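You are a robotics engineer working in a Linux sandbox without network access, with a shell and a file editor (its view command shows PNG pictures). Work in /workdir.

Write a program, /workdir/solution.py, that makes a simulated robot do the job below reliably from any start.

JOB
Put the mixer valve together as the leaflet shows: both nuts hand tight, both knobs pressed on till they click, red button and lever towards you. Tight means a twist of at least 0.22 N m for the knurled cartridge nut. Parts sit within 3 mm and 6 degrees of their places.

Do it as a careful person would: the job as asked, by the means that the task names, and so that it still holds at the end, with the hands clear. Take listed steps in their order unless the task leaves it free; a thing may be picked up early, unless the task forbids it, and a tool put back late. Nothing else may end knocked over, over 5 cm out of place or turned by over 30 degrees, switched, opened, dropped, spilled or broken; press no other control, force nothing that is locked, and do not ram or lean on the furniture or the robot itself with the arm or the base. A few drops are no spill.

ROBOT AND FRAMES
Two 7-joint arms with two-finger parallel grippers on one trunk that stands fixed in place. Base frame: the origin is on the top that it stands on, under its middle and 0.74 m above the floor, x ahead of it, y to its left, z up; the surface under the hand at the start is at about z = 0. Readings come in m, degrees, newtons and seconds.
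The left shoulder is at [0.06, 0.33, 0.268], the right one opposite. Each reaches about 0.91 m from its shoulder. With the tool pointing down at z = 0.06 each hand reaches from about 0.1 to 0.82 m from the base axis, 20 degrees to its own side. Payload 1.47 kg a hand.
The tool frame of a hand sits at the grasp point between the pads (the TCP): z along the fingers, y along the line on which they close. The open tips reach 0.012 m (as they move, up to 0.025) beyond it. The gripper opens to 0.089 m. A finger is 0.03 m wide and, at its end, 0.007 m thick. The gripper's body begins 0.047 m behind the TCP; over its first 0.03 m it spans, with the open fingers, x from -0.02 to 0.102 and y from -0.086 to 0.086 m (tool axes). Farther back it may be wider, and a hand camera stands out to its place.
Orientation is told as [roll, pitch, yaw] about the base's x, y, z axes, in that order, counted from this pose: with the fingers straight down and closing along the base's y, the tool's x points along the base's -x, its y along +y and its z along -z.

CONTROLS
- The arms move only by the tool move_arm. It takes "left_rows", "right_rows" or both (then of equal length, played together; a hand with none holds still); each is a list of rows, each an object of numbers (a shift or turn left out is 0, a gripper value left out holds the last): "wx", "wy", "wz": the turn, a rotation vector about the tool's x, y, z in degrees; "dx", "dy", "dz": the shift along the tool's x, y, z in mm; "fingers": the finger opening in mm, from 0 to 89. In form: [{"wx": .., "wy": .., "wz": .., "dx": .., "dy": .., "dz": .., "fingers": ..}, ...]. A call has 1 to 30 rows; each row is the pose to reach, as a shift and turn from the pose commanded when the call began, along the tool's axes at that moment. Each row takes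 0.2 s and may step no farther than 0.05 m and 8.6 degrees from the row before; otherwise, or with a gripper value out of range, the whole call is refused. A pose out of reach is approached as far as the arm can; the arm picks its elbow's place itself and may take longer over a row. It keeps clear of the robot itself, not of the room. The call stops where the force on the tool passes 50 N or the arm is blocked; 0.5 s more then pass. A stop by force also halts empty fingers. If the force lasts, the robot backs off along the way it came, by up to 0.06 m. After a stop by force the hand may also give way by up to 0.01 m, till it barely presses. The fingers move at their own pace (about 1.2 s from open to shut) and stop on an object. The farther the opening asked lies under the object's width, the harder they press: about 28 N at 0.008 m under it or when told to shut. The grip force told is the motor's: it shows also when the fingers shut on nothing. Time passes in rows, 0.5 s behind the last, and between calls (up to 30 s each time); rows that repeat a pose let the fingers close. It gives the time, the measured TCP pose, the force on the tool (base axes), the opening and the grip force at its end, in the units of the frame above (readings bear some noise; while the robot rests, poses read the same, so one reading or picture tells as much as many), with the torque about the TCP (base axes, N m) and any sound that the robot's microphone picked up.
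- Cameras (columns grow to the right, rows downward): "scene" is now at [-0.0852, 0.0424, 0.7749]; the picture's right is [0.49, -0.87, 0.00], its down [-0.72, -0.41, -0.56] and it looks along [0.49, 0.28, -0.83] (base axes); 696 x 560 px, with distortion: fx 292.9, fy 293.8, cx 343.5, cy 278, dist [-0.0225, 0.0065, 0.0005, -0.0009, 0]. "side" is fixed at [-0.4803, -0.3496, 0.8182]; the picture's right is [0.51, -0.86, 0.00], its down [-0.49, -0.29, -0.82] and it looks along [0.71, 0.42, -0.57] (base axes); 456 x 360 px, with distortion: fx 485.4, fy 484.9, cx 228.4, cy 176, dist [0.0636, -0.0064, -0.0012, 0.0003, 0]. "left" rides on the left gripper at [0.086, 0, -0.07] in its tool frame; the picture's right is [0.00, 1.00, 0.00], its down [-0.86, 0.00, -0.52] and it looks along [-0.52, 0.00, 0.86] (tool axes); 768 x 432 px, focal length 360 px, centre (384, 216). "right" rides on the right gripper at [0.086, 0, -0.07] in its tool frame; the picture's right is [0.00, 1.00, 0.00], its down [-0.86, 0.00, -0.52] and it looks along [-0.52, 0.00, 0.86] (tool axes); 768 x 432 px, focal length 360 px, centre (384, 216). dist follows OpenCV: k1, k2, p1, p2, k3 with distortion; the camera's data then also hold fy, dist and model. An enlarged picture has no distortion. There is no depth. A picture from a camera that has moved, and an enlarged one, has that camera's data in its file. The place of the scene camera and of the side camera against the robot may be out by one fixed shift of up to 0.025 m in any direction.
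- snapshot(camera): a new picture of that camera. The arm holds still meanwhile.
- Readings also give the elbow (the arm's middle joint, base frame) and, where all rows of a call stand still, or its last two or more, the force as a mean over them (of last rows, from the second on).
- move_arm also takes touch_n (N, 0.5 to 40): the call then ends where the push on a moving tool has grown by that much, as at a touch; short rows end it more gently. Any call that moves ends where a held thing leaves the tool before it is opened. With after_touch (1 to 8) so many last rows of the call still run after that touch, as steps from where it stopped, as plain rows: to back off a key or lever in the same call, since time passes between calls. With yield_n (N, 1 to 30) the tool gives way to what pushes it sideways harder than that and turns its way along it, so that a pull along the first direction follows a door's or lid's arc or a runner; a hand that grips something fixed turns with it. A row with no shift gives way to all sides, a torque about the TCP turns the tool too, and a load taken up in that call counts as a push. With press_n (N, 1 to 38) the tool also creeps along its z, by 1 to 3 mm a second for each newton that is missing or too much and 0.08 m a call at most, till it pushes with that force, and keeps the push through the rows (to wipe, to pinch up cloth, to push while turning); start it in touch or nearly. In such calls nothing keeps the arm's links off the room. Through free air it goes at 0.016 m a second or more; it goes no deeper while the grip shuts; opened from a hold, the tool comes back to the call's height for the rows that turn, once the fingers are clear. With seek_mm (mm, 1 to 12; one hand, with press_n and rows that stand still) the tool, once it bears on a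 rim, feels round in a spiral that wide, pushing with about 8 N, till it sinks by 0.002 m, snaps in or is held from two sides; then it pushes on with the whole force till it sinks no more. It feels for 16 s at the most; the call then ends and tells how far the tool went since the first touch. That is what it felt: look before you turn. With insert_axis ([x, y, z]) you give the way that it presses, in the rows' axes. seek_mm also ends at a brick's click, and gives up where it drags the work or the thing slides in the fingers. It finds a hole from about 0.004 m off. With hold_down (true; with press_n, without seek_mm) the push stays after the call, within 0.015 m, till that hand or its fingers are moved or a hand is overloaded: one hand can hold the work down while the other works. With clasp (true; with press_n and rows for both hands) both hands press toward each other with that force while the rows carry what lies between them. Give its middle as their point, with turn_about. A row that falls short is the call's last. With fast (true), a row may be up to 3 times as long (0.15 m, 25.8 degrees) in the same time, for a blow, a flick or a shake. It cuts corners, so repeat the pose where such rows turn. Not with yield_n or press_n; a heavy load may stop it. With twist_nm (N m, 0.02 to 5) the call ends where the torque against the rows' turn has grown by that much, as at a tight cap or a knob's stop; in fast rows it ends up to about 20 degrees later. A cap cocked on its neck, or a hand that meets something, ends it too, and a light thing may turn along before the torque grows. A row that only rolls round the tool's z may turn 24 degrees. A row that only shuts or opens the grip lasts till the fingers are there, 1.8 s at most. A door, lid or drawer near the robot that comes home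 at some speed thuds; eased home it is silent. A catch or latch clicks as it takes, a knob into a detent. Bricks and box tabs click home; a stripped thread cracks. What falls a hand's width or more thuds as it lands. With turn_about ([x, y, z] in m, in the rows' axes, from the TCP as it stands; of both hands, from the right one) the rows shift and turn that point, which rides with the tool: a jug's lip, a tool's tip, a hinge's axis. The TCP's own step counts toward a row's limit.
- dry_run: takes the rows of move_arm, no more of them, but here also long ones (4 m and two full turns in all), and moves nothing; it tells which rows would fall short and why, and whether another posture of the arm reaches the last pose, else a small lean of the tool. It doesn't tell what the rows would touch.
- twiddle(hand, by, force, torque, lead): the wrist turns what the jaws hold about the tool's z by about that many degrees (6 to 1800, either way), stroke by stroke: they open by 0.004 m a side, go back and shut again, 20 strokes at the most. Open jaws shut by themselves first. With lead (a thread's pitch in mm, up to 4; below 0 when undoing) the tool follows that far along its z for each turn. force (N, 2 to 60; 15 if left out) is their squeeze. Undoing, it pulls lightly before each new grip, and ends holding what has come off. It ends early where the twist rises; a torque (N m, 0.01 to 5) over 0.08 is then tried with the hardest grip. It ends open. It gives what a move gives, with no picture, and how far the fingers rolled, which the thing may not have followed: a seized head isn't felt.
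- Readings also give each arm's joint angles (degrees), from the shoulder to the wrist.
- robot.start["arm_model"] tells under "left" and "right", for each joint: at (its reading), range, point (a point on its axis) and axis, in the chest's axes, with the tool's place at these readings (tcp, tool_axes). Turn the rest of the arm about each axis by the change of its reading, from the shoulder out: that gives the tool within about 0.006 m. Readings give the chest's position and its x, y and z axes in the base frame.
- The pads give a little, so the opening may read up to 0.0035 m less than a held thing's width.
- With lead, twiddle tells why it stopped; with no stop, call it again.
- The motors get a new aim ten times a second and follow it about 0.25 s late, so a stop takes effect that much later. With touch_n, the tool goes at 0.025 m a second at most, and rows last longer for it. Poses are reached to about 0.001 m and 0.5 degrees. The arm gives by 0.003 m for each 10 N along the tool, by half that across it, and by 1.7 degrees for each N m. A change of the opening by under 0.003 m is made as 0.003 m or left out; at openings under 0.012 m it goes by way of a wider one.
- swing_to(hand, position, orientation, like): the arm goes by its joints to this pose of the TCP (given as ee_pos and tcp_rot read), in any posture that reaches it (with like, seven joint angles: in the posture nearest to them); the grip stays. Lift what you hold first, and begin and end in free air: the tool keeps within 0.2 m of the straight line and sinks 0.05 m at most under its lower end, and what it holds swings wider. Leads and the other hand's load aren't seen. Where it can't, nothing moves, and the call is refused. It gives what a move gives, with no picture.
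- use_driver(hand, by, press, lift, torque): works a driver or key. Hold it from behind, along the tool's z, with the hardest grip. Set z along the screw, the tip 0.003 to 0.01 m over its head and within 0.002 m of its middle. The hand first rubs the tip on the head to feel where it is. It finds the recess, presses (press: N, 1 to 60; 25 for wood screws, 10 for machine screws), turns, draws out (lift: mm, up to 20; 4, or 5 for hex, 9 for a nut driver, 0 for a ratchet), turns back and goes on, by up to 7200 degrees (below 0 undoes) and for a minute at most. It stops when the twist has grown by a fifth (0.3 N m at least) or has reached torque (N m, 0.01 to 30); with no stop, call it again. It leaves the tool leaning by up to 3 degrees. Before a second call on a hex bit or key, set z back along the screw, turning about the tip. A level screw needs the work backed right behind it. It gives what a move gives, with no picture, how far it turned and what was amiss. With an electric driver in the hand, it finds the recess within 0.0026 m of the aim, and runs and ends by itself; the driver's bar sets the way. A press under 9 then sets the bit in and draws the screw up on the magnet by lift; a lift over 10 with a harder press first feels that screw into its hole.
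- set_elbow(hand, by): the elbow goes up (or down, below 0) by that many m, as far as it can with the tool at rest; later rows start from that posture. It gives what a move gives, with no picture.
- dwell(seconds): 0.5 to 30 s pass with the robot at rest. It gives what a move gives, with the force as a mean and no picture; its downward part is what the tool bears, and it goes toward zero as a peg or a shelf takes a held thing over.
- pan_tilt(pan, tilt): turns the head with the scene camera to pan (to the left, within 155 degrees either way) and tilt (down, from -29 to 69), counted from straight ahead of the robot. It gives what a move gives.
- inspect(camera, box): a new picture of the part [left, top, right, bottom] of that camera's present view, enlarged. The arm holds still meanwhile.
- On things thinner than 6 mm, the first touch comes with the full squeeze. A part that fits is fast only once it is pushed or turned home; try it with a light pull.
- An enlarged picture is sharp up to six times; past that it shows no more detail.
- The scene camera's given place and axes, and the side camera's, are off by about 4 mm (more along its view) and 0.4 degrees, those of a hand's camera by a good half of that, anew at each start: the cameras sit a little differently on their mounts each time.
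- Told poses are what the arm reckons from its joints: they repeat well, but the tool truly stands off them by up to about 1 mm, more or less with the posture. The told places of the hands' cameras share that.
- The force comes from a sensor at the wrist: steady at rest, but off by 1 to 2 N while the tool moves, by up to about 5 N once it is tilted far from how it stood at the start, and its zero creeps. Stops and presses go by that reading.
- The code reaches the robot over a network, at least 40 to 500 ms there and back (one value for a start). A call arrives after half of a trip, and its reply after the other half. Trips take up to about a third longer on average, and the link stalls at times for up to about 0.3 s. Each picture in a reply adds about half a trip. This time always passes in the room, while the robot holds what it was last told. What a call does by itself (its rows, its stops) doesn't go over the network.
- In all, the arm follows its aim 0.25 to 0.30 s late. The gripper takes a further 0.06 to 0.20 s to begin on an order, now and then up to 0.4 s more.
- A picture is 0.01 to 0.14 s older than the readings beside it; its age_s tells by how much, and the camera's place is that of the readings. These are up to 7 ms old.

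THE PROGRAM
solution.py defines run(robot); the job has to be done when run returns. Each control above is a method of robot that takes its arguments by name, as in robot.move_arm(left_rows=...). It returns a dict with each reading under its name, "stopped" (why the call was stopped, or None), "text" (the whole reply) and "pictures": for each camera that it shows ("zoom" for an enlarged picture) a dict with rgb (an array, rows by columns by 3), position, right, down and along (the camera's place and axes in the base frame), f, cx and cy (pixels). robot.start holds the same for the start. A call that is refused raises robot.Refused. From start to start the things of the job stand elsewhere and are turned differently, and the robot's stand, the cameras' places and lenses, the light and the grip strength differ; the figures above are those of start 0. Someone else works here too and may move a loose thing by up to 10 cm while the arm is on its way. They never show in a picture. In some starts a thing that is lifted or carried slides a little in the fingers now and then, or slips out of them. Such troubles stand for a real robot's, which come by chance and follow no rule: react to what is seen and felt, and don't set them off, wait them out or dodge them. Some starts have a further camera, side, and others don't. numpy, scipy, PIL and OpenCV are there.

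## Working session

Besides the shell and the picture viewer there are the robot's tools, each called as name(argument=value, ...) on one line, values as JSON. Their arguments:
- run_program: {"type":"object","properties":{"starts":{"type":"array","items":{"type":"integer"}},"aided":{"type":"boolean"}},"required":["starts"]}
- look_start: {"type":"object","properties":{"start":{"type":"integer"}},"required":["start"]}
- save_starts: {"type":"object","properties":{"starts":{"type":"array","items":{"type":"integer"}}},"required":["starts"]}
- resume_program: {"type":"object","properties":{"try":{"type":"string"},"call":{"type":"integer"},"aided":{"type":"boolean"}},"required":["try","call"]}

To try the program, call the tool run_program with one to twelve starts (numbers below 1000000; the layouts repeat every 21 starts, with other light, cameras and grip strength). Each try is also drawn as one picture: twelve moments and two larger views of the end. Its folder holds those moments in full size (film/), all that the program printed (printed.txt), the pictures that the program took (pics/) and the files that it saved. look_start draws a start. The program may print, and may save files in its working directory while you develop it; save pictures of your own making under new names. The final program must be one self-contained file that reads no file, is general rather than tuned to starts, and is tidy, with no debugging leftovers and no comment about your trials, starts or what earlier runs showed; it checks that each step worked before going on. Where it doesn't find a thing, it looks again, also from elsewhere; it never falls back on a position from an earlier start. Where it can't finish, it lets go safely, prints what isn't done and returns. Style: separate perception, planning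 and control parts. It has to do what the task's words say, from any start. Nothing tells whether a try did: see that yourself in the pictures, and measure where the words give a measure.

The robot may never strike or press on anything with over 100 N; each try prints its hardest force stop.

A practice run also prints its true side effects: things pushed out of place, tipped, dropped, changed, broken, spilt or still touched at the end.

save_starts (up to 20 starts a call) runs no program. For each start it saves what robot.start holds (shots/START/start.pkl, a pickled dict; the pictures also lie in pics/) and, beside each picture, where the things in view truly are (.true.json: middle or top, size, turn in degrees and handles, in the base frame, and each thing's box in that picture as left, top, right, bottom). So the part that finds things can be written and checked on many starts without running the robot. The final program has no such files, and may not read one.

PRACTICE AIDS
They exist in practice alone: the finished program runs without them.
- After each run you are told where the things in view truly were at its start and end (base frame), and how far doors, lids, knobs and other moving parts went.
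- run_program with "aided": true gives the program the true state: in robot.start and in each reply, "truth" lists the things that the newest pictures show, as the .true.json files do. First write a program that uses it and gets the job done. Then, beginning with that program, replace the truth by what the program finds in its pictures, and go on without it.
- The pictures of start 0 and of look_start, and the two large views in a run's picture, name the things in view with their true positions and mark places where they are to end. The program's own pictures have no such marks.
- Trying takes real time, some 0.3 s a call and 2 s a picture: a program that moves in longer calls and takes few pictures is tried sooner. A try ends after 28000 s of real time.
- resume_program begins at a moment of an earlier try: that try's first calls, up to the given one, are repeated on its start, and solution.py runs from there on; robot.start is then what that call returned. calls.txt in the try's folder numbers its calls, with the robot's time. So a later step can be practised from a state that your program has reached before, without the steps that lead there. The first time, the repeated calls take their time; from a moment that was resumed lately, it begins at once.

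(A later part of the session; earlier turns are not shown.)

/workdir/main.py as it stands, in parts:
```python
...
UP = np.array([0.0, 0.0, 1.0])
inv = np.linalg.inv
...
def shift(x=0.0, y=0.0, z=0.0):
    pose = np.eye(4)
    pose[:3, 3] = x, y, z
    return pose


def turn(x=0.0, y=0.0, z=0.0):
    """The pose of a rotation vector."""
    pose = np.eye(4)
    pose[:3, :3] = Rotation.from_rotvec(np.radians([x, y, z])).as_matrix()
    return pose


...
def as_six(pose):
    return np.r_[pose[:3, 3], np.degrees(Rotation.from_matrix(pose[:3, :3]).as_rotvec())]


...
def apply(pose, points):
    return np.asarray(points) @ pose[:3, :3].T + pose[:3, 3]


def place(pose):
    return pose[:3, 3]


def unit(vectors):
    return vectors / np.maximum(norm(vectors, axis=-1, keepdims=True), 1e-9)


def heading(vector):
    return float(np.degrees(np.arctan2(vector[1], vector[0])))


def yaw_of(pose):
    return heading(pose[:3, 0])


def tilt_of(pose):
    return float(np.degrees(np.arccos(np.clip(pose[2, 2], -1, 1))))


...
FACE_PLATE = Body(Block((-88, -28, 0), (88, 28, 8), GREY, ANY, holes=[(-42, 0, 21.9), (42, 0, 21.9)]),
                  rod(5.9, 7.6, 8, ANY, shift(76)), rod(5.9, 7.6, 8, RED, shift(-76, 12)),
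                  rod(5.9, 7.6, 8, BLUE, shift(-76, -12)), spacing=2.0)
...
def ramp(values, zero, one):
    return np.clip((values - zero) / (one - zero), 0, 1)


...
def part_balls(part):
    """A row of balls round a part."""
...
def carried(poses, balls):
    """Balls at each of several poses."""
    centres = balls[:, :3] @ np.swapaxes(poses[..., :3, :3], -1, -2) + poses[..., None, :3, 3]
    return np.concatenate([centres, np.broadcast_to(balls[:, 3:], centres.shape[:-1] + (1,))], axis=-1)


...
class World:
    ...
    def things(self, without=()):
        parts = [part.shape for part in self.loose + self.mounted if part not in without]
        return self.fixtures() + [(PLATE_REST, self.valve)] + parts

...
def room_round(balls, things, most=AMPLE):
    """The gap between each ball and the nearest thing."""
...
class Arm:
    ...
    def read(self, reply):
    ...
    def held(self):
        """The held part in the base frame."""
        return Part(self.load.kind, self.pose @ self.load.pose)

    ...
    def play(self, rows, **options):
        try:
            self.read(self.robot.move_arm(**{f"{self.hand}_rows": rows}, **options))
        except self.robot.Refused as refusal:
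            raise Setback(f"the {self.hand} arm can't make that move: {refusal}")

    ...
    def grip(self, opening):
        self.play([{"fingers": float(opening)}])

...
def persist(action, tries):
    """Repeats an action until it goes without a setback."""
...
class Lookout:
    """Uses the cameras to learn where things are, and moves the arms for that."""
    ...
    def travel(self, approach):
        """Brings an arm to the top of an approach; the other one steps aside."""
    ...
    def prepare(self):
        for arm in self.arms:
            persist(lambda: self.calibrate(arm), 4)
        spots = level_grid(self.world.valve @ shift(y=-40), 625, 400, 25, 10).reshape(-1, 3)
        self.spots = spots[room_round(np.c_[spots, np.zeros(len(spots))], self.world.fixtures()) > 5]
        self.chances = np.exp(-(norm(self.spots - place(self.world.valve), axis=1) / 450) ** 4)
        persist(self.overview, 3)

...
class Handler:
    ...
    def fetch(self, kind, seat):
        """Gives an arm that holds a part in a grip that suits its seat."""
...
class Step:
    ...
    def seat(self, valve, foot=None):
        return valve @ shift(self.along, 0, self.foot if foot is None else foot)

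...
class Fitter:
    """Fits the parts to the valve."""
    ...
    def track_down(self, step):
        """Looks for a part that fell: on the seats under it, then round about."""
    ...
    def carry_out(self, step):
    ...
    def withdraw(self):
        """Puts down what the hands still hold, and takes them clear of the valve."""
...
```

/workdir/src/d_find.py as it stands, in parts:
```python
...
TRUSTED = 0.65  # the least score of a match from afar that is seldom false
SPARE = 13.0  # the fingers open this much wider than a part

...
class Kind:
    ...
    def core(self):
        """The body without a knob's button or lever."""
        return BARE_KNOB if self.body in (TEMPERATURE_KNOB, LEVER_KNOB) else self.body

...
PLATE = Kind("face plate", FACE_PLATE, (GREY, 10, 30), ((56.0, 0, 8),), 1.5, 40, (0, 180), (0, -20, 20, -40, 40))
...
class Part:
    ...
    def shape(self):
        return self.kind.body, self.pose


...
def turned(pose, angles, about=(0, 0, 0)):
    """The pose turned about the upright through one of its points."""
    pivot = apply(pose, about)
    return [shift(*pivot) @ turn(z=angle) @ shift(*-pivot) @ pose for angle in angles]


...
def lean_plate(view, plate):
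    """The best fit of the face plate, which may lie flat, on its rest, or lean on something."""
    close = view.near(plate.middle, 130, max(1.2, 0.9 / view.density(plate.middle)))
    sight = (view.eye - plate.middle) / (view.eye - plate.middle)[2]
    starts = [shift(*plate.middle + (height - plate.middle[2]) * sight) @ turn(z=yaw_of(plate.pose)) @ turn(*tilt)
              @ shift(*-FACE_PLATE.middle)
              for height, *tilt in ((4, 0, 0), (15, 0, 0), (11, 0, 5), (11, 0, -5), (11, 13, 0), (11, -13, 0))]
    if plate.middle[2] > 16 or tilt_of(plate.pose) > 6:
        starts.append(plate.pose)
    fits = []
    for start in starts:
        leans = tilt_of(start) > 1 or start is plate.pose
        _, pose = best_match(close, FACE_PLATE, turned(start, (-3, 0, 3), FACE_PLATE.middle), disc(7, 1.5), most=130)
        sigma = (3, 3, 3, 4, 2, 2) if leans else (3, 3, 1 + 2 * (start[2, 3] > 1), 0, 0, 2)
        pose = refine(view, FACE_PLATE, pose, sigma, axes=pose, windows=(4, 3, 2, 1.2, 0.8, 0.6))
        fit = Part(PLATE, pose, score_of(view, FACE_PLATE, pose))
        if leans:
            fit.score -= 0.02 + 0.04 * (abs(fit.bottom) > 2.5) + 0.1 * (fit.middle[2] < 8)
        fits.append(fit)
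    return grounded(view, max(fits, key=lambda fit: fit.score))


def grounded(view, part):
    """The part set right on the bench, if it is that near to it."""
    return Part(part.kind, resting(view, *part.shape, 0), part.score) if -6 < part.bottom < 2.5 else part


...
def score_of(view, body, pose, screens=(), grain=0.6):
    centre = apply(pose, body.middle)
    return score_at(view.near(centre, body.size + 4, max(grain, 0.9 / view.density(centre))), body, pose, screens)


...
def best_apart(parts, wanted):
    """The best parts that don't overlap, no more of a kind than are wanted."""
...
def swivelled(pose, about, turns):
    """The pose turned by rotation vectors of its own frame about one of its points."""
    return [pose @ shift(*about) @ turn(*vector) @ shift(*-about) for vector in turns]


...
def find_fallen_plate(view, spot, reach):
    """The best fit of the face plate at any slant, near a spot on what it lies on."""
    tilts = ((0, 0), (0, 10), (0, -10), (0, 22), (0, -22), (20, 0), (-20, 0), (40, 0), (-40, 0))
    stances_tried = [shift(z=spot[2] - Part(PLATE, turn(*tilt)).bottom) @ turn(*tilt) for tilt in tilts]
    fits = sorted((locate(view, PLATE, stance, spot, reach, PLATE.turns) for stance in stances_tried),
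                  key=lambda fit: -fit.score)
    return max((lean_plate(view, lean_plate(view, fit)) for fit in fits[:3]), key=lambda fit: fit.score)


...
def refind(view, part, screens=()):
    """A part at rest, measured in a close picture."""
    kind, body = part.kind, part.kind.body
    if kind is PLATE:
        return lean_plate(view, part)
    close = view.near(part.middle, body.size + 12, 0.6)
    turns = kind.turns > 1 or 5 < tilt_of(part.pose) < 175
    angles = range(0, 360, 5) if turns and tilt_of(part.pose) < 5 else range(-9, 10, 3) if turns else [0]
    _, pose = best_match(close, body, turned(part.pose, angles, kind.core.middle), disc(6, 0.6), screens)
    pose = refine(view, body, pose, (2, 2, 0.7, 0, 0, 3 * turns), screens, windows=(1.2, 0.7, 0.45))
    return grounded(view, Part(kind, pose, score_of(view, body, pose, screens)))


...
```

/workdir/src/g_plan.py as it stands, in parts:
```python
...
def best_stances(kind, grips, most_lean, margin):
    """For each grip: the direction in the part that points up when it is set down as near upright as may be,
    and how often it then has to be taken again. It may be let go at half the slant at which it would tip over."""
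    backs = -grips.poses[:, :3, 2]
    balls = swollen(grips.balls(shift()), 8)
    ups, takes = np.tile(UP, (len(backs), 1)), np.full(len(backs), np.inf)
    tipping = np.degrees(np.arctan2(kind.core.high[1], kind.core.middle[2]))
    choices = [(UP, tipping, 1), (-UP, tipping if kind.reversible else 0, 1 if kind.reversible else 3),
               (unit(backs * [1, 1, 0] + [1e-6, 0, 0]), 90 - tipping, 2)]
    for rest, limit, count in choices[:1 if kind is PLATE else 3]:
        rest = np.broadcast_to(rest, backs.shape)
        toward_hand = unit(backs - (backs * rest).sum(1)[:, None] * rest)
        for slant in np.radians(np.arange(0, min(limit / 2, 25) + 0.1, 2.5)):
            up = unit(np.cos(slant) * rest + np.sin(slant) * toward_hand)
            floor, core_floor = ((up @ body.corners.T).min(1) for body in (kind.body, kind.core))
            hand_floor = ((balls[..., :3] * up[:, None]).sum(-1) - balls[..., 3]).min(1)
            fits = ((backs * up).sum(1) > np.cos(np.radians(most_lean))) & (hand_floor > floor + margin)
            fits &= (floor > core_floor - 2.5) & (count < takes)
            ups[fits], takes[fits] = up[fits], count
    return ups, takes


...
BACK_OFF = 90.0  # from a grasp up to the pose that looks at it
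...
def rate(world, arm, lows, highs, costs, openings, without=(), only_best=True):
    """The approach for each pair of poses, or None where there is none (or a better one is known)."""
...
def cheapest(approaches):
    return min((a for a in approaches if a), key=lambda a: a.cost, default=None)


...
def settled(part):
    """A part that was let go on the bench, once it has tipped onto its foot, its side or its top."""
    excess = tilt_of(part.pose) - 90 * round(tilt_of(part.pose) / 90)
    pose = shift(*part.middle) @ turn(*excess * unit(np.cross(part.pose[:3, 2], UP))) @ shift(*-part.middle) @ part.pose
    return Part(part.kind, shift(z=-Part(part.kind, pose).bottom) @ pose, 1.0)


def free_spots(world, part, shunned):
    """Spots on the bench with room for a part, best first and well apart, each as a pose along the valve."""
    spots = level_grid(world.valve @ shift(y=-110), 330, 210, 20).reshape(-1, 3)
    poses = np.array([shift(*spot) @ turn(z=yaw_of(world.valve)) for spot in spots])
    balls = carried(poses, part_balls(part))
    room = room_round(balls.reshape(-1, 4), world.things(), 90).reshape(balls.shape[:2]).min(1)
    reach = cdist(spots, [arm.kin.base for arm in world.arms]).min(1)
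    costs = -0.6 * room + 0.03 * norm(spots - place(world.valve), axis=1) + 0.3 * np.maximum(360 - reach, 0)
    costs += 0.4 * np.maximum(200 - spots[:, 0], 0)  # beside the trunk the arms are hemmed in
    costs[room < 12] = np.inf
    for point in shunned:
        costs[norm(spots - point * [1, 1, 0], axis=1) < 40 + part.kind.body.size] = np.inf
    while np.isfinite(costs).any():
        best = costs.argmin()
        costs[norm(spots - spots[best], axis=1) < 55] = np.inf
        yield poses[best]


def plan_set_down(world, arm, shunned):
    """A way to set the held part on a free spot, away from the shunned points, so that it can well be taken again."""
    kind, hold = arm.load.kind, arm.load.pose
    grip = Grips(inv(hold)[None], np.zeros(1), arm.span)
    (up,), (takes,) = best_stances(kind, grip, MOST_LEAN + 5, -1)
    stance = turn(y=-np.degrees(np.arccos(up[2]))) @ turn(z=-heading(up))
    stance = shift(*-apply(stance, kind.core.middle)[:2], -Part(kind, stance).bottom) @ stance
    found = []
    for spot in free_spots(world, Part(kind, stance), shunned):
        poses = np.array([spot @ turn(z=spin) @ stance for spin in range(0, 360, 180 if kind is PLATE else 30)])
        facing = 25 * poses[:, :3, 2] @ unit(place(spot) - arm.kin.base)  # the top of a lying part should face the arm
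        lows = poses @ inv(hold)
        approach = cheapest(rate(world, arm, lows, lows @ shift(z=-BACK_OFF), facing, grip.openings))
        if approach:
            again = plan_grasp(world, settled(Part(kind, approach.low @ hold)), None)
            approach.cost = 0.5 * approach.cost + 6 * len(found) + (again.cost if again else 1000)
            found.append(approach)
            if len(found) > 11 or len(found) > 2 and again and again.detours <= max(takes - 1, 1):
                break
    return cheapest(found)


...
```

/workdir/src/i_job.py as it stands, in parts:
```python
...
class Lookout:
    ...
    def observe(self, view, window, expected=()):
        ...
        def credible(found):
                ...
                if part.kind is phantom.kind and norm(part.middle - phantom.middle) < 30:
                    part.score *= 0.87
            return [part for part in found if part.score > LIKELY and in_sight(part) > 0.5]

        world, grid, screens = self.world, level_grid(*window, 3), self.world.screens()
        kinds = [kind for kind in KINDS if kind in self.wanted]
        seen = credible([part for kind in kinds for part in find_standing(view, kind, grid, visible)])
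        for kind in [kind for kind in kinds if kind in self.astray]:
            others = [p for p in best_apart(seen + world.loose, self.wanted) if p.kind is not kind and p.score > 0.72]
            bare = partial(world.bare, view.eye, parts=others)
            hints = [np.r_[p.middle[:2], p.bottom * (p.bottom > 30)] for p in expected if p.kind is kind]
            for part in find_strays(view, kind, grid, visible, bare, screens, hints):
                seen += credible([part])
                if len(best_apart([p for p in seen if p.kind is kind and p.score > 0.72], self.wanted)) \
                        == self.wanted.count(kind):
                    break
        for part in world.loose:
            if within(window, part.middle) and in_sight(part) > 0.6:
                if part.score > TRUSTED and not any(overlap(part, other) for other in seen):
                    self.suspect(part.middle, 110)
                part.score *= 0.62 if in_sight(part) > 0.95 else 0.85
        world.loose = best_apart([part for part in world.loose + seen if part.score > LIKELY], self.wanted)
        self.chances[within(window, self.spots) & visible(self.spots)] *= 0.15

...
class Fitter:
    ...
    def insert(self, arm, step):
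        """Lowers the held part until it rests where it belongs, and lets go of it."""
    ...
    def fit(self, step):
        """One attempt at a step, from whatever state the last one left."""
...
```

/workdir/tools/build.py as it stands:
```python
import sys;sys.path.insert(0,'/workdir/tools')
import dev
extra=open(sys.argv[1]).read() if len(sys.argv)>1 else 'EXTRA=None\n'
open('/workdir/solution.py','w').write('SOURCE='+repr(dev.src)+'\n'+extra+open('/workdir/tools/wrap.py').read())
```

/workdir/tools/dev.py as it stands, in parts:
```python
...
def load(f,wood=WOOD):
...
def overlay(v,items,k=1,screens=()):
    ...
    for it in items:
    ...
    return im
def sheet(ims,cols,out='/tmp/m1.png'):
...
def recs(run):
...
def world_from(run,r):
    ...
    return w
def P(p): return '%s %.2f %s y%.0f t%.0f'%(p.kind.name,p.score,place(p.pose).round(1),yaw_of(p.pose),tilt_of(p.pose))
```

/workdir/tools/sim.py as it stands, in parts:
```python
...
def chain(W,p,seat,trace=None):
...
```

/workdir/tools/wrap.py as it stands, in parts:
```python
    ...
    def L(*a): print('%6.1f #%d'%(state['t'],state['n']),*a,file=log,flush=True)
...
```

```bash
cd /workdir && python3 - <<'E'
import re
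def sub(f,a,b):
    s=open('src/'+f).read();assert s.count(a)==1,(f,a,s.count(a));open('src/'+f,'w').write(s.replace(a,b))
sub('d_find.py','''    if plate.middle[2] > 16 or tilt_of(plate.pose) > 6:
        starts.append(plate.pose)
    fits = []
    for start in starts:
        leans = tilt_of(start) > 1 or start is plate.pose
''','''    face_up = min(swivelled(plate.pose, FACE_PLATE.middle, ((0, 0, 0), (180, 0, 0))), key=tilt_of)
    if plate.middle[2] > 16 or tilt_of(face_up) > 6:
        starts.append(face_up)
    fits = []
    for start in starts:
        leans = tilt_of(start) > 1 or start is face_up
''')
sub('d_find.py','''def grounded(view, part):''','''def read_dots(view, plate):
    """The face plate the way round that its dots tell; without dots it lies face down."""
    poses = swivelled(plate.pose, FACE_PLATE.middle, ((0, 0, 0), (0, 0, 180), (180, 0, 0)))
    scores = np.array([score_of(view, FACE_PLATE, pose) for pose in poses])
    best = (scores * [1, 1, 0.68]).argmax()
    not_edge_on = ramp(abs(plate.pose[:3, 2] @ unit(view.eye - plate.middle)), 0, 0.3)
    return Part(PLATE, poses[best], (scores * [1, 1, 0.8])[best] * not_edge_on)


def grounded(view, part):''')
sub('d_find.py','''    return max((lean_plate(view, lean_plate(view, fit)) for fit in fits[:3]), key=lambda fit: fit.score)
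''','''    fits = [lean_plate(view, lean_plate(view, fit)) for fit in fits[:3]]
    return read_dots(view, max(fits, key=lambda fit: fit.score))
''')
sub('d_find.py','''        return lean_plate(view, part)
    close''','''        return read_dots(view, lean_plate(view, part))
    close''')
sub('g_plan.py','''    choices = [(UP, tipping, 1), (-UP, tipping if kind.reversible else 0, 1 if kind.reversible else 3),
               (unit(backs * [1, 1, 0] + [1e-6, 0, 0]), 90 - tipping, 2)]
    for rest, limit, count in choices[:1 if kind is PLATE else 3]:
        rest = np.broadcast_to(rest, backs.shape)
''','''    sideways = unit(backs * [1, 1, 0] + [1e-6, 0, 0])
    choices = [(UP, tipping, most_lean, 1), (-UP, tipping * kind.reversible, most_lean, 1 if kind.reversible else 3)]
    if kind is PLATE:  # it is turned over by leaning it on its end, from where it tips onto its back
        choices.append((unit(sideways + UP), 50, most_lean + 30, 1))
    else:
        choices.append((sideways, 90 - tipping, most_lean, 2))
    for rest, limit, lean, count in choices:
        rest = np.broadcast_to(rest, backs.shape)
''')
sub('g_plan.py','np.cos(np.radians(most_lean))) & (hand_floor','np.cos(np.radians(lean))) & (hand_floor')
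sub('g_plan.py','''    excess = tilt_of(part.pose) - 90 * round(tilt_of(part.pose) / 90)
    pose = shift(*part.middle) @ turn(*excess * unit(np.cross(part.pose[:3, 2], UP))) @ shift(*-part.middle) @ part.pose
''','''    steady = 180 if part.kind is PLATE else 90
    excess = tilt_of(part.pose) - steady * round(tilt_of(part.pose) / steady)
    pivot = min(apply(part.pose, part.kind.body.corners), key=lambda corner: corner[2])
    pose = shift(*pivot) @ turn(*excess * unit(np.cross(part.pose[:3, 2], UP))) @ shift(*-pivot) @ part.pose
''')
sub('g_plan.py','''    stance = turn(y=-np.degrees(np.arccos(up[2]))) @ turn(z=-heading(up))
    stance = shift(*-apply(stance, kind.core.middle)[:2], -Part(kind, stance).bottom) @ stance
    found = []
    for spot in free_spots(world, Part(kind, stance), shunned):
        poses = np.array([spot @ turn(z=spin) @ stance for spin in range(0, 360, 180 if kind is PLATE else 30)])
        facing = 25 * poses[:, :3, 2] @ unit(place(spot) - arm.kin.base)  # the top of a lying part should face the arm
        lows = poses @ inv(hold)
        approach = cheapest(rate(world, arm, lows, lows @ shift(z=-BACK_OFF), facing, grip.openings))
''','''    stance = turn(y=-np.degrees(np.arccos(up[2]))) @ turn(z=-heading(up))
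    middle = apply(settled(Part(kind, stance)).pose, kind.core.middle)
    stance = shift(*-middle[:2], -Part(kind, stance).bottom) @ stance
    lying, found = settled(Part(kind, stance)), []
    for spot in free_spots(world, lying, shunned):
        turns = np.array(turned(spot, range(0, 360, 30)))
        poses = turns[room_for(world, lying, turns) > 8] @ stance
        facing = 25 * poses[:, :3, 2] @ unit(place(spot) - arm.kin.base)  # the top of a lying part should face the arm
        lows = poses @ inv(hold)
        highs = lows @ shift(z=-BACK_OFF)
        highs[:, 2, 3] = np.maximum(highs[:, 2, 3], lows[:, 2, 3] + 50)
        approach = cheapest(rate(world, arm, lows, highs, facing, grip.openings))
''')
sub('g_plan.py','''def free_spots(world, part, shunned):''','''def room_for(world, part, moves):
    """The room round a part after each of some moves."""
    balls = carried(moves, part_balls(part))
    return room_round(balls.reshape(-1, 4), world.things(), 90).reshape(balls.shape[:2]).min(1)


def free_spots(world, part, shunned):''')
sub('g_plan.py','''    balls = carried(poses, part_balls(part))
    room = room_round(balls.reshape(-1, 4), world.things(), 90).reshape(balls.shape[:2]).min(1)
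    reach =''','''    room = room_for(world, part, poses)
    reach =''')
sub('i_job.py','''                seen += credible([part])
                if len(best_apart([p for p in seen if p.kind is kind and p.score > 0.72], self.wanted)) \\
                        == self.wanted.count(kind):
                    break
''','''                seen += credible([part])
                convincing = [p for p in seen if p.kind is kind and p.score > CONVINCING]
                if len(best_apart(convincing, self.wanted)) == self.wanted.count(kind):
                    break
''')
sub('i_job.py','''            others = [p for p in best_apart(seen + world.loose, self.wanted) if p.kind is not kind and p.score > 0.72]
            bare = partial(world.bare, view.eye, parts=others)
''','''            others = [p for p in best_apart(seen + world.loose, self.wanted) if p.kind is not kind]
            bare = partial(world.bare, view.eye, parts=[p for p in others if p.score > CONVINCING])
''')
sub('d_find.py','''SPARE = 13.0''','''CONVINCING = 0.72  # ... that needs no second opinion
SPARE = 13.0''')
E
cat > /tmp/p2.py <<'E'
import sys;sys.path.insert(0,'/workdir/tools')
from dev import *
import sim
R=recs('024_start119')
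r=[x for x in R if x['tag']=='observe' and x['n']==247][0]
W=world_from('024_start119',r)
z=R[63];p=refind(z['view'],Part(PLATE,z['start']));print(P(p),p.bottom)
W.loose=[x for x in W.loose if x.kind is not PLATE]+[p];print([P(x) for x in W.loose])
tr=[];print(sim.chain(W,p,W.valve@shift(z=68),tr))
for p,g in tr: print(P(p),place(g.low),g.low[:3,2],g.low[:3,0],as_six(inv(p.pose)@g.low))
rng=np.random.default_rng(0)
for k in range(12):
    W=world_from('024_start119',r);W.loose=[x for x in W.loose if x.kind is not PLATE]
    while 1:
        p=Part(PLATE,W.valve@shift(rng.uniform(-250,250),rng.uniform(-250,130),8)@turn(z=rng.uniform(0,360))@turn(x=180))
        if room_for(W,p,shift()[None])[0]>0: break
    W.loose.append(p);print(P(p),sim.chain(W,p,W.valve@shift(z=68)))
E
time python3 /tmp/p2.py
```

```text
face plate 0.71 [472.9  69.1  17.3] y-152 t162 -3.552713678800501e-15
['temperature knob 0.79 [515.  273.9   0. ] y-71 t0', 'lever knob 0.79 [329.9 -53.    0. ] y-11 t0', 'face plate 0.71 [472.9  69.1  17.3] y-152 t162']
(' [t162 l r494 c157 w56 lean35 q3 0 q5 -45 q6 53 0.2s] ->lean80 [t0 l r429 c35 w56 lean0 q3 0 q5 -0 q6 28 0.1s]', 1)
face plate 0.71 [472.9  69.1  17.3] y-152 t162 [476.43  64.66  34.65] [ 0.32  0.48 -0.82] [-0.83 -0.28 -0.49] [ -1.19   0.   -18.22  -0.   -30.    -0.  ]
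face plate 1.00 [473.4 445.7   0. ] y-45 t0 [444.26 474.76  75.34] [-0.7   0.7  -0.17] [-0.12  0.12  0.98] [ -41.19    0.     75.34   -0.   -100.      0.  ]
face plate 1.00 [473.4 445.7   0. ] y-45 t0 [473.44 445.68  23.11] [-0.  0. -1.] [-0.71  0.71  0.  ] [  0.    -0.    23.11   0.   180.     0.  ]
face plate 0.00 [233.9 -36.2   8. ] y99 t180 (' [t180 l r443 c137 w56 lean30 q3 0 q5 -6 q6 72 0.1s] ->lean87 [t0 l r429 c37 w56 lean0 q3 0 q5 -0 q6 28 0.1s]', 1)
face plate 0.00 [142.5 118.8   8. ] y89 t180 (' [t180 l r226 c170 w56 lean30 q3 0 q5 -10 q6 54 0.1s] ->lean80 [t0 l r429 c35 w56 lean0 q3 0 q5 -0 q6 28 0.1s]', 1)
face plate 0.00 [317.4 335.7   8. ] y27 t180 (' [t180 l r293 c138 w56 lean30 q3 0 q5 10 q6 57 0.1s] ->lean88 [t0 l r429 c36 w56 lean0 q3 0 q5 -0 q6 28 0.1s]', 1)
face plate 0.00 [497.1  83.    8. ] y45 t180 (' [t180 l r493 c146 w56 lean30 q3 0 q5 -48 q6 43 0.1s] ->lean83 [t0 l r429 c35 w56 lean0 q3 0 q5 -0 q6 28 0.1s]', 1)
face plate 0.00 [184.5  35.6   8. ] y138 t180 (' [t180 l r319 c137 w56 lean30 q3 0 q5 11 q6 59 0.1s] ->lean80 [t0 l r429 c35 w56 lean0 q3 0 q5 -0 q6 28 0.1s]', 1)
face plate 0.00 [ 97.6 134.1   8. ] y128 t180 (' [t180 r r466 c151 w56 lean30 q3 0 q5 81 q6 21 0.1s] ->lean80 [t0 l r407 c31 w56 lean0 q3 0 q5 -0 q6 26 0.1s]', 1)
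face plate 0.00 [578.3 284.4   8. ] y86 t180 (' [t180 l r521 c136 w56 lean30 q3 0 q5 38 q6 52 0.1s] ->lean83 [t0 l r429 c35 w56 lean0 q3 0 q5 -0 q6 28 0.1s]', 1)
face plate 0.00 [598.7 246.    8. ] y-111 t180 (' [t180 l r555 c134 w56 lean30 q3 0 q5 30 q6 63 0.1s] ->lean83 [t0 l r429 c35 w56 lean0 q3 0 q5 -0 q6 28 0.1s]', 1)
face plate 0.00 [142.9 119.9   8. ] y-90 t180 (' [t180 l r225 c167 w56 lean30 q3 0 q5 -9 q6 54 0.1s] ->lean80 [t0 l r429 c35 w56 lean0 q3 0 q5 -0 q6 28 0.1s]', 1)
face plate 0.00 [156.5  56.3   8. ] y64 t180 (' [t180 r r397 c141 w56 lean30 q3 0 q5 5 q6 67 0.1s] ->lean80 [t0 l r407 c35 w56 lean0 q3 0 q5 -0 q6 26 0.1s]', 1)
face plate 0.00 [490.3 393.6   8. ] y-107 t180 (' [t180 l r420 c134 w56 lean30 q3 0 q5 -59 q6 35 0.1s] ->lean83 [t0 l r429 c35 w56 lean0 q3 0 q5 -0 q6 28 0.1s]', 1)
face plate 0.00 [ 96.6 126.8   8. ] y176 t180 (' [t180 r r460 c135 w56 lean30 q3 0 q5 39 q6 50 0.1s] ->lean83 [t0 l r314 c41 w56 lean0 q3 0 q5 -0 q6 21 0.1s]', 1)
real	0m22.170s
user	0m21.330s
sys	0m1.305s
```

```bash
cd /workdir && cat > tools/x_plate.py <<'E'
def EXTRA(M,L,state,keep):
    import numpy as np
    def run(robot):
        lk=M.Lookout(robot);lk.prepare();F=M.Fitter(lk);W=lk.world;S=M.STEPS
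        rng=np.random.default_rng(int(abs(robot.start['left_ee_pos'][0])*1e5)+int(robot.start['pictures']['scene']['f']*10))
        for k in (0,1,5,6): F.carry_out(S[k])
        step=S[7]
        def get():
            try:
                if F.dropped: F.track_down(step)
                return F.handler.fetch(step.kind,step.seat(W.valve))
            except M.Slipped as s: F.dropped=s.part;raise
        for k in range(8):
            if state['t']>1500: break
            try: arm=M.persist(get,8)
            except M.GiveUp as e: print('GIVEUP',e);return
            print('%.0f GOT'%state['t'])
            for a in W.arms: a.shunned.clear()
            steep=k%3==0
            try:
                ap=None
                while not ap:
                    tgt=M.apply(W.valve,[rng.uniform(-200,200),rng.uniform(-200,-120),rng.uniform(130,160)] if steep else [rng.normal(0,45),rng.normal(-8,22),rng.uniform(130,150)])
                    tl=rng.choice([-1,1])*rng.uniform(75,88) if steep else rng.normal(0,6)
                    yaws=range(0,360,30) if steep else [M.yaw_of(W.valve)+rng.normal(0,18)]
                    poses=np.array([M.shift(*tgt)@M.turn(z=y)@M.turn(x=rng.normal(0,3),y=tl)@M.inv(arm.load.pose) for y in yaws])
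                    ap=M.cheapest(M.rate(W,arm,poses,poses,np.zeros(len(poses)),[70]))
                lk.travel(ap)
                part=arm.held();arm.load=None;v=rng.uniform(0,10);d=M.inv(arm.pose)[:3,:3]@(W.valve[:3,1]*.7+W.valve[:3,0]*rng.uniform(-1,1))*v
                arm.play([dict(dx=d[0]*k,dy=d[1]*k,dz=d[2]*k,**({'fingers':80} if k>1 else {})) for k in range(1,4)])
                arm.grip(80);F.dropped=part
                L('DROP',steep,M.as_six(M.inv(W.valve)@part.pose));print('%.0f DROP'%state['t'],'steep' if steep else '',end=' ')
            except M.Slipped as s: F.dropped=s.part
            except M.Setback as e: L('skip',e)
        try: F.carry_out(step);print('PLATE ON')
        except M.GiveUp as e: print('GIVEUP',e)
        F.withdraw()
    M.run=run
    o=M.Lookout.examine
    def ex(s,arm,part):
        r=o(s,arm,part)
        if part.kind is M.PLATE:
            T=state.get('truth',[]);T=T.get('things',T) if isinstance(T,dict) else T
            L('TRUE',[(t['centre'],t['tilt'],t['yaw']) for t in T if 'plate' in t['name']])
            print('[t%.0f z%.0f]'%(M.tilt_of(r.pose),r.middle[2]) if r else '[no]',end=' ')
        return r
    M.Lookout.examine=ex
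E
python3 tools/build.py tools/x_plate.py
```

```text
(no output)
```

run_program(starts=[14,0,2,3,16,11], aided=true)

```text
start 14: the program ran to its end; ended at 821 s after 275 calls; force stops 0; side effects: none; picture: runs/025_start14/film.png
truly, at the start (base frame, m): white thermostatic cartridge middle [0.481, 0.094, 0.031], turned -130.0 degrees; chrome sleeve middle [0.604, 0.45, 0.023], turned -109.0 degrees; blue flow cartridge middle [0.44, 0.307, 0.031], turned -90.0 degrees; chrome sleeve middle [0.106, 0.018, 0.023], turned -138.0 degrees; red stop ring middle [0.351, 0.331, 0.005], turned 127.0 degrees; chrome face plate middle [0.205, 0.174, 0.011], turned -71.0 degrees; knurled cartridge nut middle [0.466, 0.355, 0.008], turned 37.0 degrees; temperature knob middle [0.515, 0.274, 0.015], turned -68.0 degrees; knurled cartridge nut middle [0.173, -0.177, 0.008], turned -129.0 degrees; lever knob middle [0.329, -0.061, 0.015], turned -16.0 degrees; leaflet middle [0.566, -0.055, 0.133], turned -131.0 degrees
truly, at the end (base frame, m): white thermostatic cartridge middle [0.425, 0.171, 0.079], turned -113.0 degrees; chrome sleeve middle [0.366, 0.11, 0.071], turned -154.0 degrees; blue flow cartridge middle [0.366, 0.112, 0.079], turned -121.0 degrees; chrome sleeve middle [0.429, 0.168, 0.071], turned -48.0 degrees; red stop ring middle [0.359, 0.381, 0.005], turned 115.0 degrees; chrome face plate middle [0.387, 0.235, 0.015], turned -135.0 degrees; knurled cartridge nut middle [0.466, 0.355, 0.008], turned 37.0 degrees; temperature knob middle [0.516, 0.274, 0.015], turned -68.0 degrees; knurled cartridge nut middle [0.173, -0.177, 0.008], turned -129.0 degrees; lever knob middle [0.329, -0.061, 0.015], turned -16.0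 degrees; leaflet middle [0.566, -0.055, 0.133], turned -131.0 degrees
[t13 z10] 242 GOT
251 DROP steep 254 search; 257 search; 273 search; 289 search; 305 search; [t18 z31] [t18 z31] 394 GOT
401 DROP  417 search; 423 search; [t12 z14] [t11 z13] 478 GOT
483 DROP  486 search; [t156 z16] 501 search; [t156 z15] 523 search; [t156 z16] 567 search; 587 search; [t156 z15] 613 search; 630 search; 643 search; 660 search; [t156 z15] 702 search; [t156 z15] 724 search; [t180 z10] 755 search; 772 search; 786 search; [t156 z15] GIVEUP the face plate can't be reached
t 811.0 real 1649 cpu 348

start 0: the program ran to its end; ended at 1841 s after 702 calls; force stops 0; side effects: none; picture: runs/025_start0/film.png
truly, at the start (base frame, m): white thermostatic cartridge middle [0.178, -0.085, 0.031], turned 144.0 degrees; chrome sleeve middle [0.485, 0.102, 0.023], turned -135.0 degrees; blue flow cartridge middle [0.705, 0.399, 0.031], turned 117.0 degrees; chrome sleeve middle [0.241, -0.106, 0.023], turned -159.0 degrees; red stop ring middle [0.605, 0.391, 0.005], turned -111.0 degrees; chrome face plate middle [0.355, 0.444, 0.005], turned -26.0 degrees; knurled cartridge nut middle [0.545, 0.307, 0.008], turned -95.0 degrees; temperature knob middle [0.51, 0.475, 0.015], turned 154.0 degrees; knurled cartridge nut middle [0.134, 0.019, 0.008], turned 37.0 degrees; lever knob middle [0.237, 0.354, 0.015], turned -168.0 degrees; leaflet middle [0.563, -0.05, 0.133], turned -127.0 degrees
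truly, at the end (base frame, m): white thermostatic cartridge middle [0.426, 0.171, 0.079], turned -153.0 degrees; chrome sleeve middle [0.426, 0.171, 0.071], turned -135.0 degrees; blue flow cartridge middle [0.367, 0.112, 0.079], turned 102.0 degrees; chrome sleeve middle [0.367, 0.112, 0.071], turned 134.0 degrees; red stop ring middle [0.605, 0.391, 0.005], turned -111.0 degrees; chrome face plate middle [0.152, 0.133, 0.088], turned 145.0 degrees; knurled cartridge nut middle [0.545, 0.307, 0.008], turned -95.0 degrees; temperature knob middle [0.51, 0.475, 0.015], turned 154.0 degrees; knurled cartridge nut middle [0.134, 0.019, 0.008], turned 37.0 degrees; lever knob middle [0.237, 0.354, 0.015], turned -168.0 degrees; leaflet middle [0.563, -0.05, 0.133], turned -127.0 degrees
30 search; 37 search; 50 search; 56 search; 64 search; 83 search; 108 search; 122 search; 283 fit Slipped('the sleeve slipped from the fingers')
286 search; 333 search; 335 search; 418 search; 538 fit Setback("I can't get hold of the sleeve")
598 fit Setback('the fingers missed the sleeve')
633 fit Setback('the fingers missed the sleeve')
633 search; 645 search; 660 search; 687 search; 707 search; 816 fit Setback('the fingers missed the sleeve')
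816 search; 838 search; 856 search; [t0 z4] 903 set_down face plate
917 search; 926 search; 941 search; 989 fit Setback('the fingers missed the sleeve')
1034 fit Setback('the fingers missed the sleeve')
1049 search; 1095 fit Setback('the fingers missed the sleeve')
1112 search; 1134 search; 1149 search; 1168 search; 1208 fit Setback('the fingers missed the sleeve')
1208 search; 1263 search; 1292 search; 1299 search; 1331 search; 1340 search; 1388 set_down sleeve
[t0 z4] 1454 GOT
1460 DROP steep 1462 search; 1464 search; 1476 search; 1488 search; 1498 search; 1523 search; 1534 search; 1545 search; 1555 search; 1564 search; 1578 search; 1592 search; 1602 search; 1610 search; 1617 search; 1625 search; 1634 search; 1652 search; 1668 search; 1678 search; 1689 search; 1697 search; 1708 search; 1720 search; 1740 search; 1753 search; 1762 search; 1772 search; 1780 search; 1791 search; 1807 search; 1815 search; 1824 search; 1832 search; GIVEUP I can't find the face plate
t 1840.7 real 3761 cpu 1116

start 2: the program ran to its end; ended at 687 s after 280 calls; force stops 0; side effects: none; picture: runs/025_start2/film.png
truly, at the start (base frame, m): white thermostatic cartridge middle [0.443, 0.079, 0.031], turned -45.0 degrees; chrome sleeve middle [0.365, 0.336, 0.023], turned 27.0 degrees; blue flow cartridge middle [0.575, 0.209, 0.031], turned -122.0 degrees; chrome sleeve middle [0.217, 0.02, 0.023], turned -15.0 degrees; red stop ring middle [0.138, 0.1, 0.005], turned 35.0 degrees; chrome face plate middle [0.224, 0.328, 0.005], turned -57.0 degrees; knurled cartridge nut middle [0.603, 0.275, 0.008], turned -178.0 degrees; temperature knob middle [0.527, 0.321, 0.015], turned -107.0 degrees; knurled cartridge nut middle [0.408, 0.268, 0.008], turned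 157.0 degrees; lever knob middle [0.256, 0.126, 0.015], turned 82.0 degrees; leaflet middle [0.561, -0.05, 0.133], turned -143.0 degrees
truly, at the end (base frame, m): white thermostatic cartridge middle [0.426, 0.171, 0.079], turned -30.0 degrees; chrome sleeve middle [0.369, 0.109, 0.071], turned -19.0 degrees; blue flow cartridge middle [0.367, 0.112, 0.079], turned -136.0 degrees; chrome sleeve middle [0.427, 0.171, 0.071], turned 45.0 degrees; red stop ring middle [0.138, 0.1, 0.005], turned 35.0 degrees; chrome face plate middle [0.363, 0.149, 0.065], turned -89.0 degrees; knurled cartridge nut middle [0.603, 0.275, 0.008], turned -178.0 degrees; temperature knob middle [0.527, 0.321, 0.015], turned -107.0 degrees; knurled cartridge nut middle [0.408, 0.268, 0.008], turned 157.0 degrees; lever knob middle [0.256, 0.126, 0.015], turned 82.0 degrees; leaflet middle [0.561, -0.05, 0.133], turned -143.0 degrees
[t0 z4] 174 GOT
180 DROP steep 183 search; [t0 z4] [t0 z4] 232 GOT
236 DROP  248 search; 251 search; 266 search; 279 search; 290 search; 316 search; 335 search; 345 search; 358 search; 369 search; 383 search; 410 search; 425 search; 437 search; 451 search; 460 search; 470 search; 490 search; 502 search; 513 search; 524 search; 533 search; 544 search; 554 search; 578 search; 589 search; 600 search; 613 search; 621 search; 640 search; 653 search; 662 search; 672 search; 680 search; GIVEUP I can't find the face plate
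t 687.2 real 1567 cpu 397

start 3: the program ran to its end; ended at 817 s after 296 calls; force stops 0; side effects: none; picture: runs/025_start3/film.png
truly, at the start (base frame, m): white thermostatic cartridge middle [0.268, -0.041, 0.031], turned -121.0 degrees; chrome sleeve middle [0.651, 0.284, 0.023], turned -125.0 degrees; blue flow cartridge middle [0.534, 0.505, 0.031], turned -17.0 degrees; chrome sleeve middle [0.254, -0.126, 0.023], turned -19.0 degrees; red stop ring middle [0.36, 0.458, 0.005], turned 32.0 degrees; chrome face plate middle [0.155, 0.221, 0.005], turned 70.0 degrees; knurled cartridge nut middle [0.535, 0.305, 0.008], turned 80.0 degrees; temperature knob middle [0.34, 0.214, 0.015], turned -10.0 degrees; knurled cartridge nut middle [0.256, 0.34, 0.008], turned 95.0 degrees; lever knob middle [0.081, 0.08, 0.015], turned 163.0 degrees; leaflet middle [0.528, 0.022, 0.133], turned -133.0 degrees
truly, at the end (base frame, m): white thermostatic cartridge middle [0.426, 0.171, 0.079], turned -76.0 degrees; chrome sleeve middle [0.427, 0.167, 0.071], turned -126.0 degrees; blue flow cartridge middle [0.366, 0.111, 0.079], turned -62.0 degrees; chrome sleeve middle [0.366, 0.111, 0.071], turned -18.0 degrees; red stop ring middle [0.36, 0.458, 0.005], turned 32.0 degrees; chrome face plate middle [0.38, 0.25, 0.024], turned -125.0 degrees; knurled cartridge nut middle [0.535, 0.305, 0.008], turned 80.0 degrees; temperature knob middle [0.34, 0.216, 0.015], turned -9.0 degrees; knurled cartridge nut middle [0.256, 0.34, 0.008], turned 95.0 degrees; lever knob middle [0.081, 0.08, 0.015], turned 163.0 degrees; leaflet middle [0.528, 0.022, 0.133], turned -133.0 degrees
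[t0 z4] 196 GOT
211 travel Slipped('the face plate slipped from the fingers')
214 search; [t0 z4] 247 GOT
251 DROP  253 search; [t5 z29] [t5 z31] 294 GOT
298 DROP  300 search; 303 search; 320 search; [no] [t163 z24] 374 search; 392 search; 404 search; 416 search; 429 search; 440 search; [t164 z24] [t164 z23] 495 search; [t163 z24] 524 search; 542 search; 555 search; [t163 z24] 578 search; 595 search; [t164 z24] [t164 z24] 648 search; [t164 z23] 676 search; 692 search; 705 search; 716 search; 736 search; 753 travel Setback('there is no free way')
[t165 z24] [t164 z24] [t163 z24] GIVEUP the face plate can't be reached
t 807.9 real 1748 cpu 441

start 16: the program ran to its end; ended at 583 s after 241 calls; force stops 0; side effects: none; picture: runs/025_start16/film.png
truly, at the start (base frame, m): white thermostatic cartridge middle [0.34, -0.021, 0.031], turned -137.0 degrees; chrome sleeve middle [0.341, 0.214, 0.023], turned -15.0 degrees; blue flow cartridge middle [0.503, 0.147, 0.031], turned -65.0 degrees; chrome sleeve middle [0.336, -0.144, 0.023], turned 64.0 degrees; red stop ring middle [0.64, 0.299, 0.005], turned -101.0 degrees; chrome face plate middle [0.372, 0.35, 0.005], turned 162.0 degrees; knurled cartridge nut middle [0.498, 0.28, 0.008], turned 178.0 degrees; temperature knob middle [0.582, 0.34, 0.015], turned -10.0 degrees; knurled cartridge nut middle [0.239, 0.107, 0.008], turned 118.0 degrees; lever knob middle [0.222, 0.001, 0.015], turned 76.0 degrees; leaflet middle [0.624, 0.013, 0.133], turned -132.0 degrees
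truly, at the end (base frame, m): white thermostatic cartridge middle [0.426, 0.171, 0.079], turned -107.0 degrees; chrome sleeve middle [0.367, 0.111, 0.071], turned -45.0 degrees; blue flow cartridge middle [0.367, 0.112, 0.079], turned -65.0 degrees; chrome sleeve middle [0.422, 0.173, 0.071], turned 21.0 degrees; red stop ring middle [0.64, 0.299, 0.005], turned -101.0 degrees; chrome face plate middle [0.477, 0.099, 0.005], turned -134.0 degrees; knurled cartridge nut middle [0.498, 0.28, 0.008], turned 178.0 degrees; temperature knob middle [0.582, 0.34, 0.015], turned -10.0 degrees; knurled cartridge nut middle [0.239, 0.107, 0.008], turned 118.0 degrees; lever knob middle [0.222, 0.001, 0.015], turned 76.0 degrees; leaflet middle [0.624, 0.013, 0.133], turned -132.0 degrees
[t0 z4] 182 GOT
190 DROP steep 193 search; [t16 z29] 232 GOT
241 DROP  255 search; 263 search; [t0 z4] 289 search; [t0 z4] [t0 z4] 335 search; 348 search; [t0 z4] 374 search; 388 search; 401 search; 414 search; [t0 z4] 451 search; [t0 z4] 470 search; 489 search; 503 search; [t0 z4] 529 search; 546 search; [t0 z4] GIVEUP the face plate can't be reached
t 577.6 real 1267 cpu 264

start 11: the program ran to its end; ended at 977 s after 351 calls; force stops 0; side effects: none; picture: runs/025_start11/film.png
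truly, at the start (base frame, m): white thermostatic cartridge middle [0.189, 0.02, 0.031], turned -81.0 degrees; chrome sleeve middle [0.276, 0.407, 0.023], turned -114.0 degrees; blue flow cartridge middle [0.308, 0.537, 0.031], turned 115.0 degrees; chrome sleeve middle [0.419, -0.165, 0.023], turned -4.0 degrees; red stop ring middle [0.205, 0.345, 0.005], turned 80.0 degrees; chrome face plate middle [0.255, 0.17, 0.017], turned -90.0 degrees; knurled cartridge nut middle [0.385, 0.453, 0.008], turned 77.0 degrees; temperature knob middle [0.156, 0.208, 0.015], turned -80.0 degrees; knurled cartridge nut middle [0.21, -0.104, 0.008], turned -135.0 degrees; lever knob middle [0.421, 0.004, 0.015], turned -1.0 degrees; leaflet middle [0.624, 0.215, 0.133], turned -96.0 degrees
truly, at the end (base frame, m): white thermostatic cartridge middle [0.38, 0.222, 0.079], turned 3.0 degrees; chrome sleeve middle [0.38, 0.222, 0.071], turned -144.0 degrees; blue flow cartridge middle [0.38, 0.138, 0.079], turned 39.0 degrees; chrome sleeve middle [0.38, 0.138, 0.071], turned 25.0 degrees; red stop ring middle [0.205, 0.346, 0.005], turned 80.0 degrees; chrome face plate middle [0.23, 0.376, 0.005], turned -132.0 degrees; knurled cartridge nut middle [0.385, 0.453, 0.008], turned 77.0 degrees; temperature knob middle [0.156, 0.208, 0.015], turned -80.0 degrees; knurled cartridge nut middle [0.21, -0.104, 0.008], turned -135.0 degrees; lever knob middle [0.421, 0.004, 0.015], turned -1.0 degrees; leaflet middle [0.624, 0.215, 0.133], turned -96.0 degrees
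63 fit Slipped('the white cartridge slipped from the fingers')
67 search; 101 fit Slipped('the white cartridge slipped from the fingers')
104 search; 107 search; 169 fit Setback('the fingers missed the white cartridge')
204 set_down white cartridge
247 fit Slipped('the white cartridge slipped from the fingers')
250 search; 253 search; 309 set_down white cartridge
444 set_down sleeve
[t0 z16] 563 GOT
571 DROP steep 574 search; [t0 z4] 595 search; [t0 z4] 634 search; [t0 z4] 691 search; 708 search; [t0 z4] 738 search; 758 search; 776 search; 794 search; [t0 z4] 845 search; [t0 z4] 874 search; [t0 z7] [t0 z4] 926 search; 940 search; [t0 z4] GIVEUP the face plate can't be reached
t 967.8 real 1836 cpu 362
```

```bash
cd /workdir && cat > /tmp/p3.py <<'E'
import sys;sys.path.insert(0,'/workdir/tools')
from dev import *
ims=[]
for n in (14,3,16,11):
    R=recs('025_start%d'%n)
    r=[r for r in R if r['tag']=='refind' and r['kind']=='face plate' and r['view'] is not None and r['score']>.6][-1]
    ims.append(overlay(r['view'],[(FACE_PLATE,r['pose'],str(n))]))
for n,pt in ((2,[363,149,65]),):
    R=recs('025_start%d'%n)
    c=[r for r in R if r['tag']=='seat' and r['kind']=='face plate' and r['view'] is not None]
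    for r in c[:2]: ims.append(r['view'].rgb[:,:,::-1].copy())
sheet([cv2.resize(i,None,fx=.8,fy=.8,interpolation=cv2.INTER_AREA) for i in ims],2)
E
python3 /tmp/p3.py; grep TRUE runs/025_start{14,3,16,11}/log.txt | cut -c1-110 | awk '!s[$1 $5 $6 $7]++'
```

```text
runs/025_start14/log.txt: 223.9 #112 TRUE [([0.205, 0.174, 0.011], 14, -71.0)]
runs/025_start14/log.txt: 356.2 #154 TRUE [([0.462, 0.274, 0.031], 18, 148.0)]
runs/025_start14/log.txt: 445.0 #183 TRUE [([0.332, 0.242, 0.014], 12, -106.0)]
runs/025_start14/log.txt: 501.3 #204 TRUE [([0.387, 0.235, 0.015], 156, -135.0)]
runs/025_start3/log.txt: 182.8 #114 TRUE [([0.155, 0.221, 0.005], 0, 70.0)]
runs/025_start3/log.txt: 230.2 #136 TRUE [([0.149, 0.13, 0.005], 0, -49.0)]
runs/025_start3/log.txt: 264.6 #151 TRUE [([0.313, 0.165, 0.03], 5, -131.0)]
runs/025_start3/log.txt: 342.8 #177 TRUE [([0.38, 0.25, 0.024], 165, -125.0)]
runs/025_start16/log.txt: 170.2 #112 TRUE [([0.372, 0.35, 0.005], 0, 162.0)]
runs/025_start16/log.txt: 212.1 #129 TRUE [([0.097, 0.077, 0.029], 16, 32.0)]
runs/025_start16/log.txt: 289.3 #156 TRUE [([0.477, 0.099, 0.005], 0, -134.0)]
runs/025_start11/log.txt: 547.7 #232 TRUE [([0.255, 0.17, 0.017], 0, -90.0)]
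runs/025_start11/log.txt: 595.2 #251 TRUE [([0.23, 0.376, 0.005], 0, -132.0)]
```

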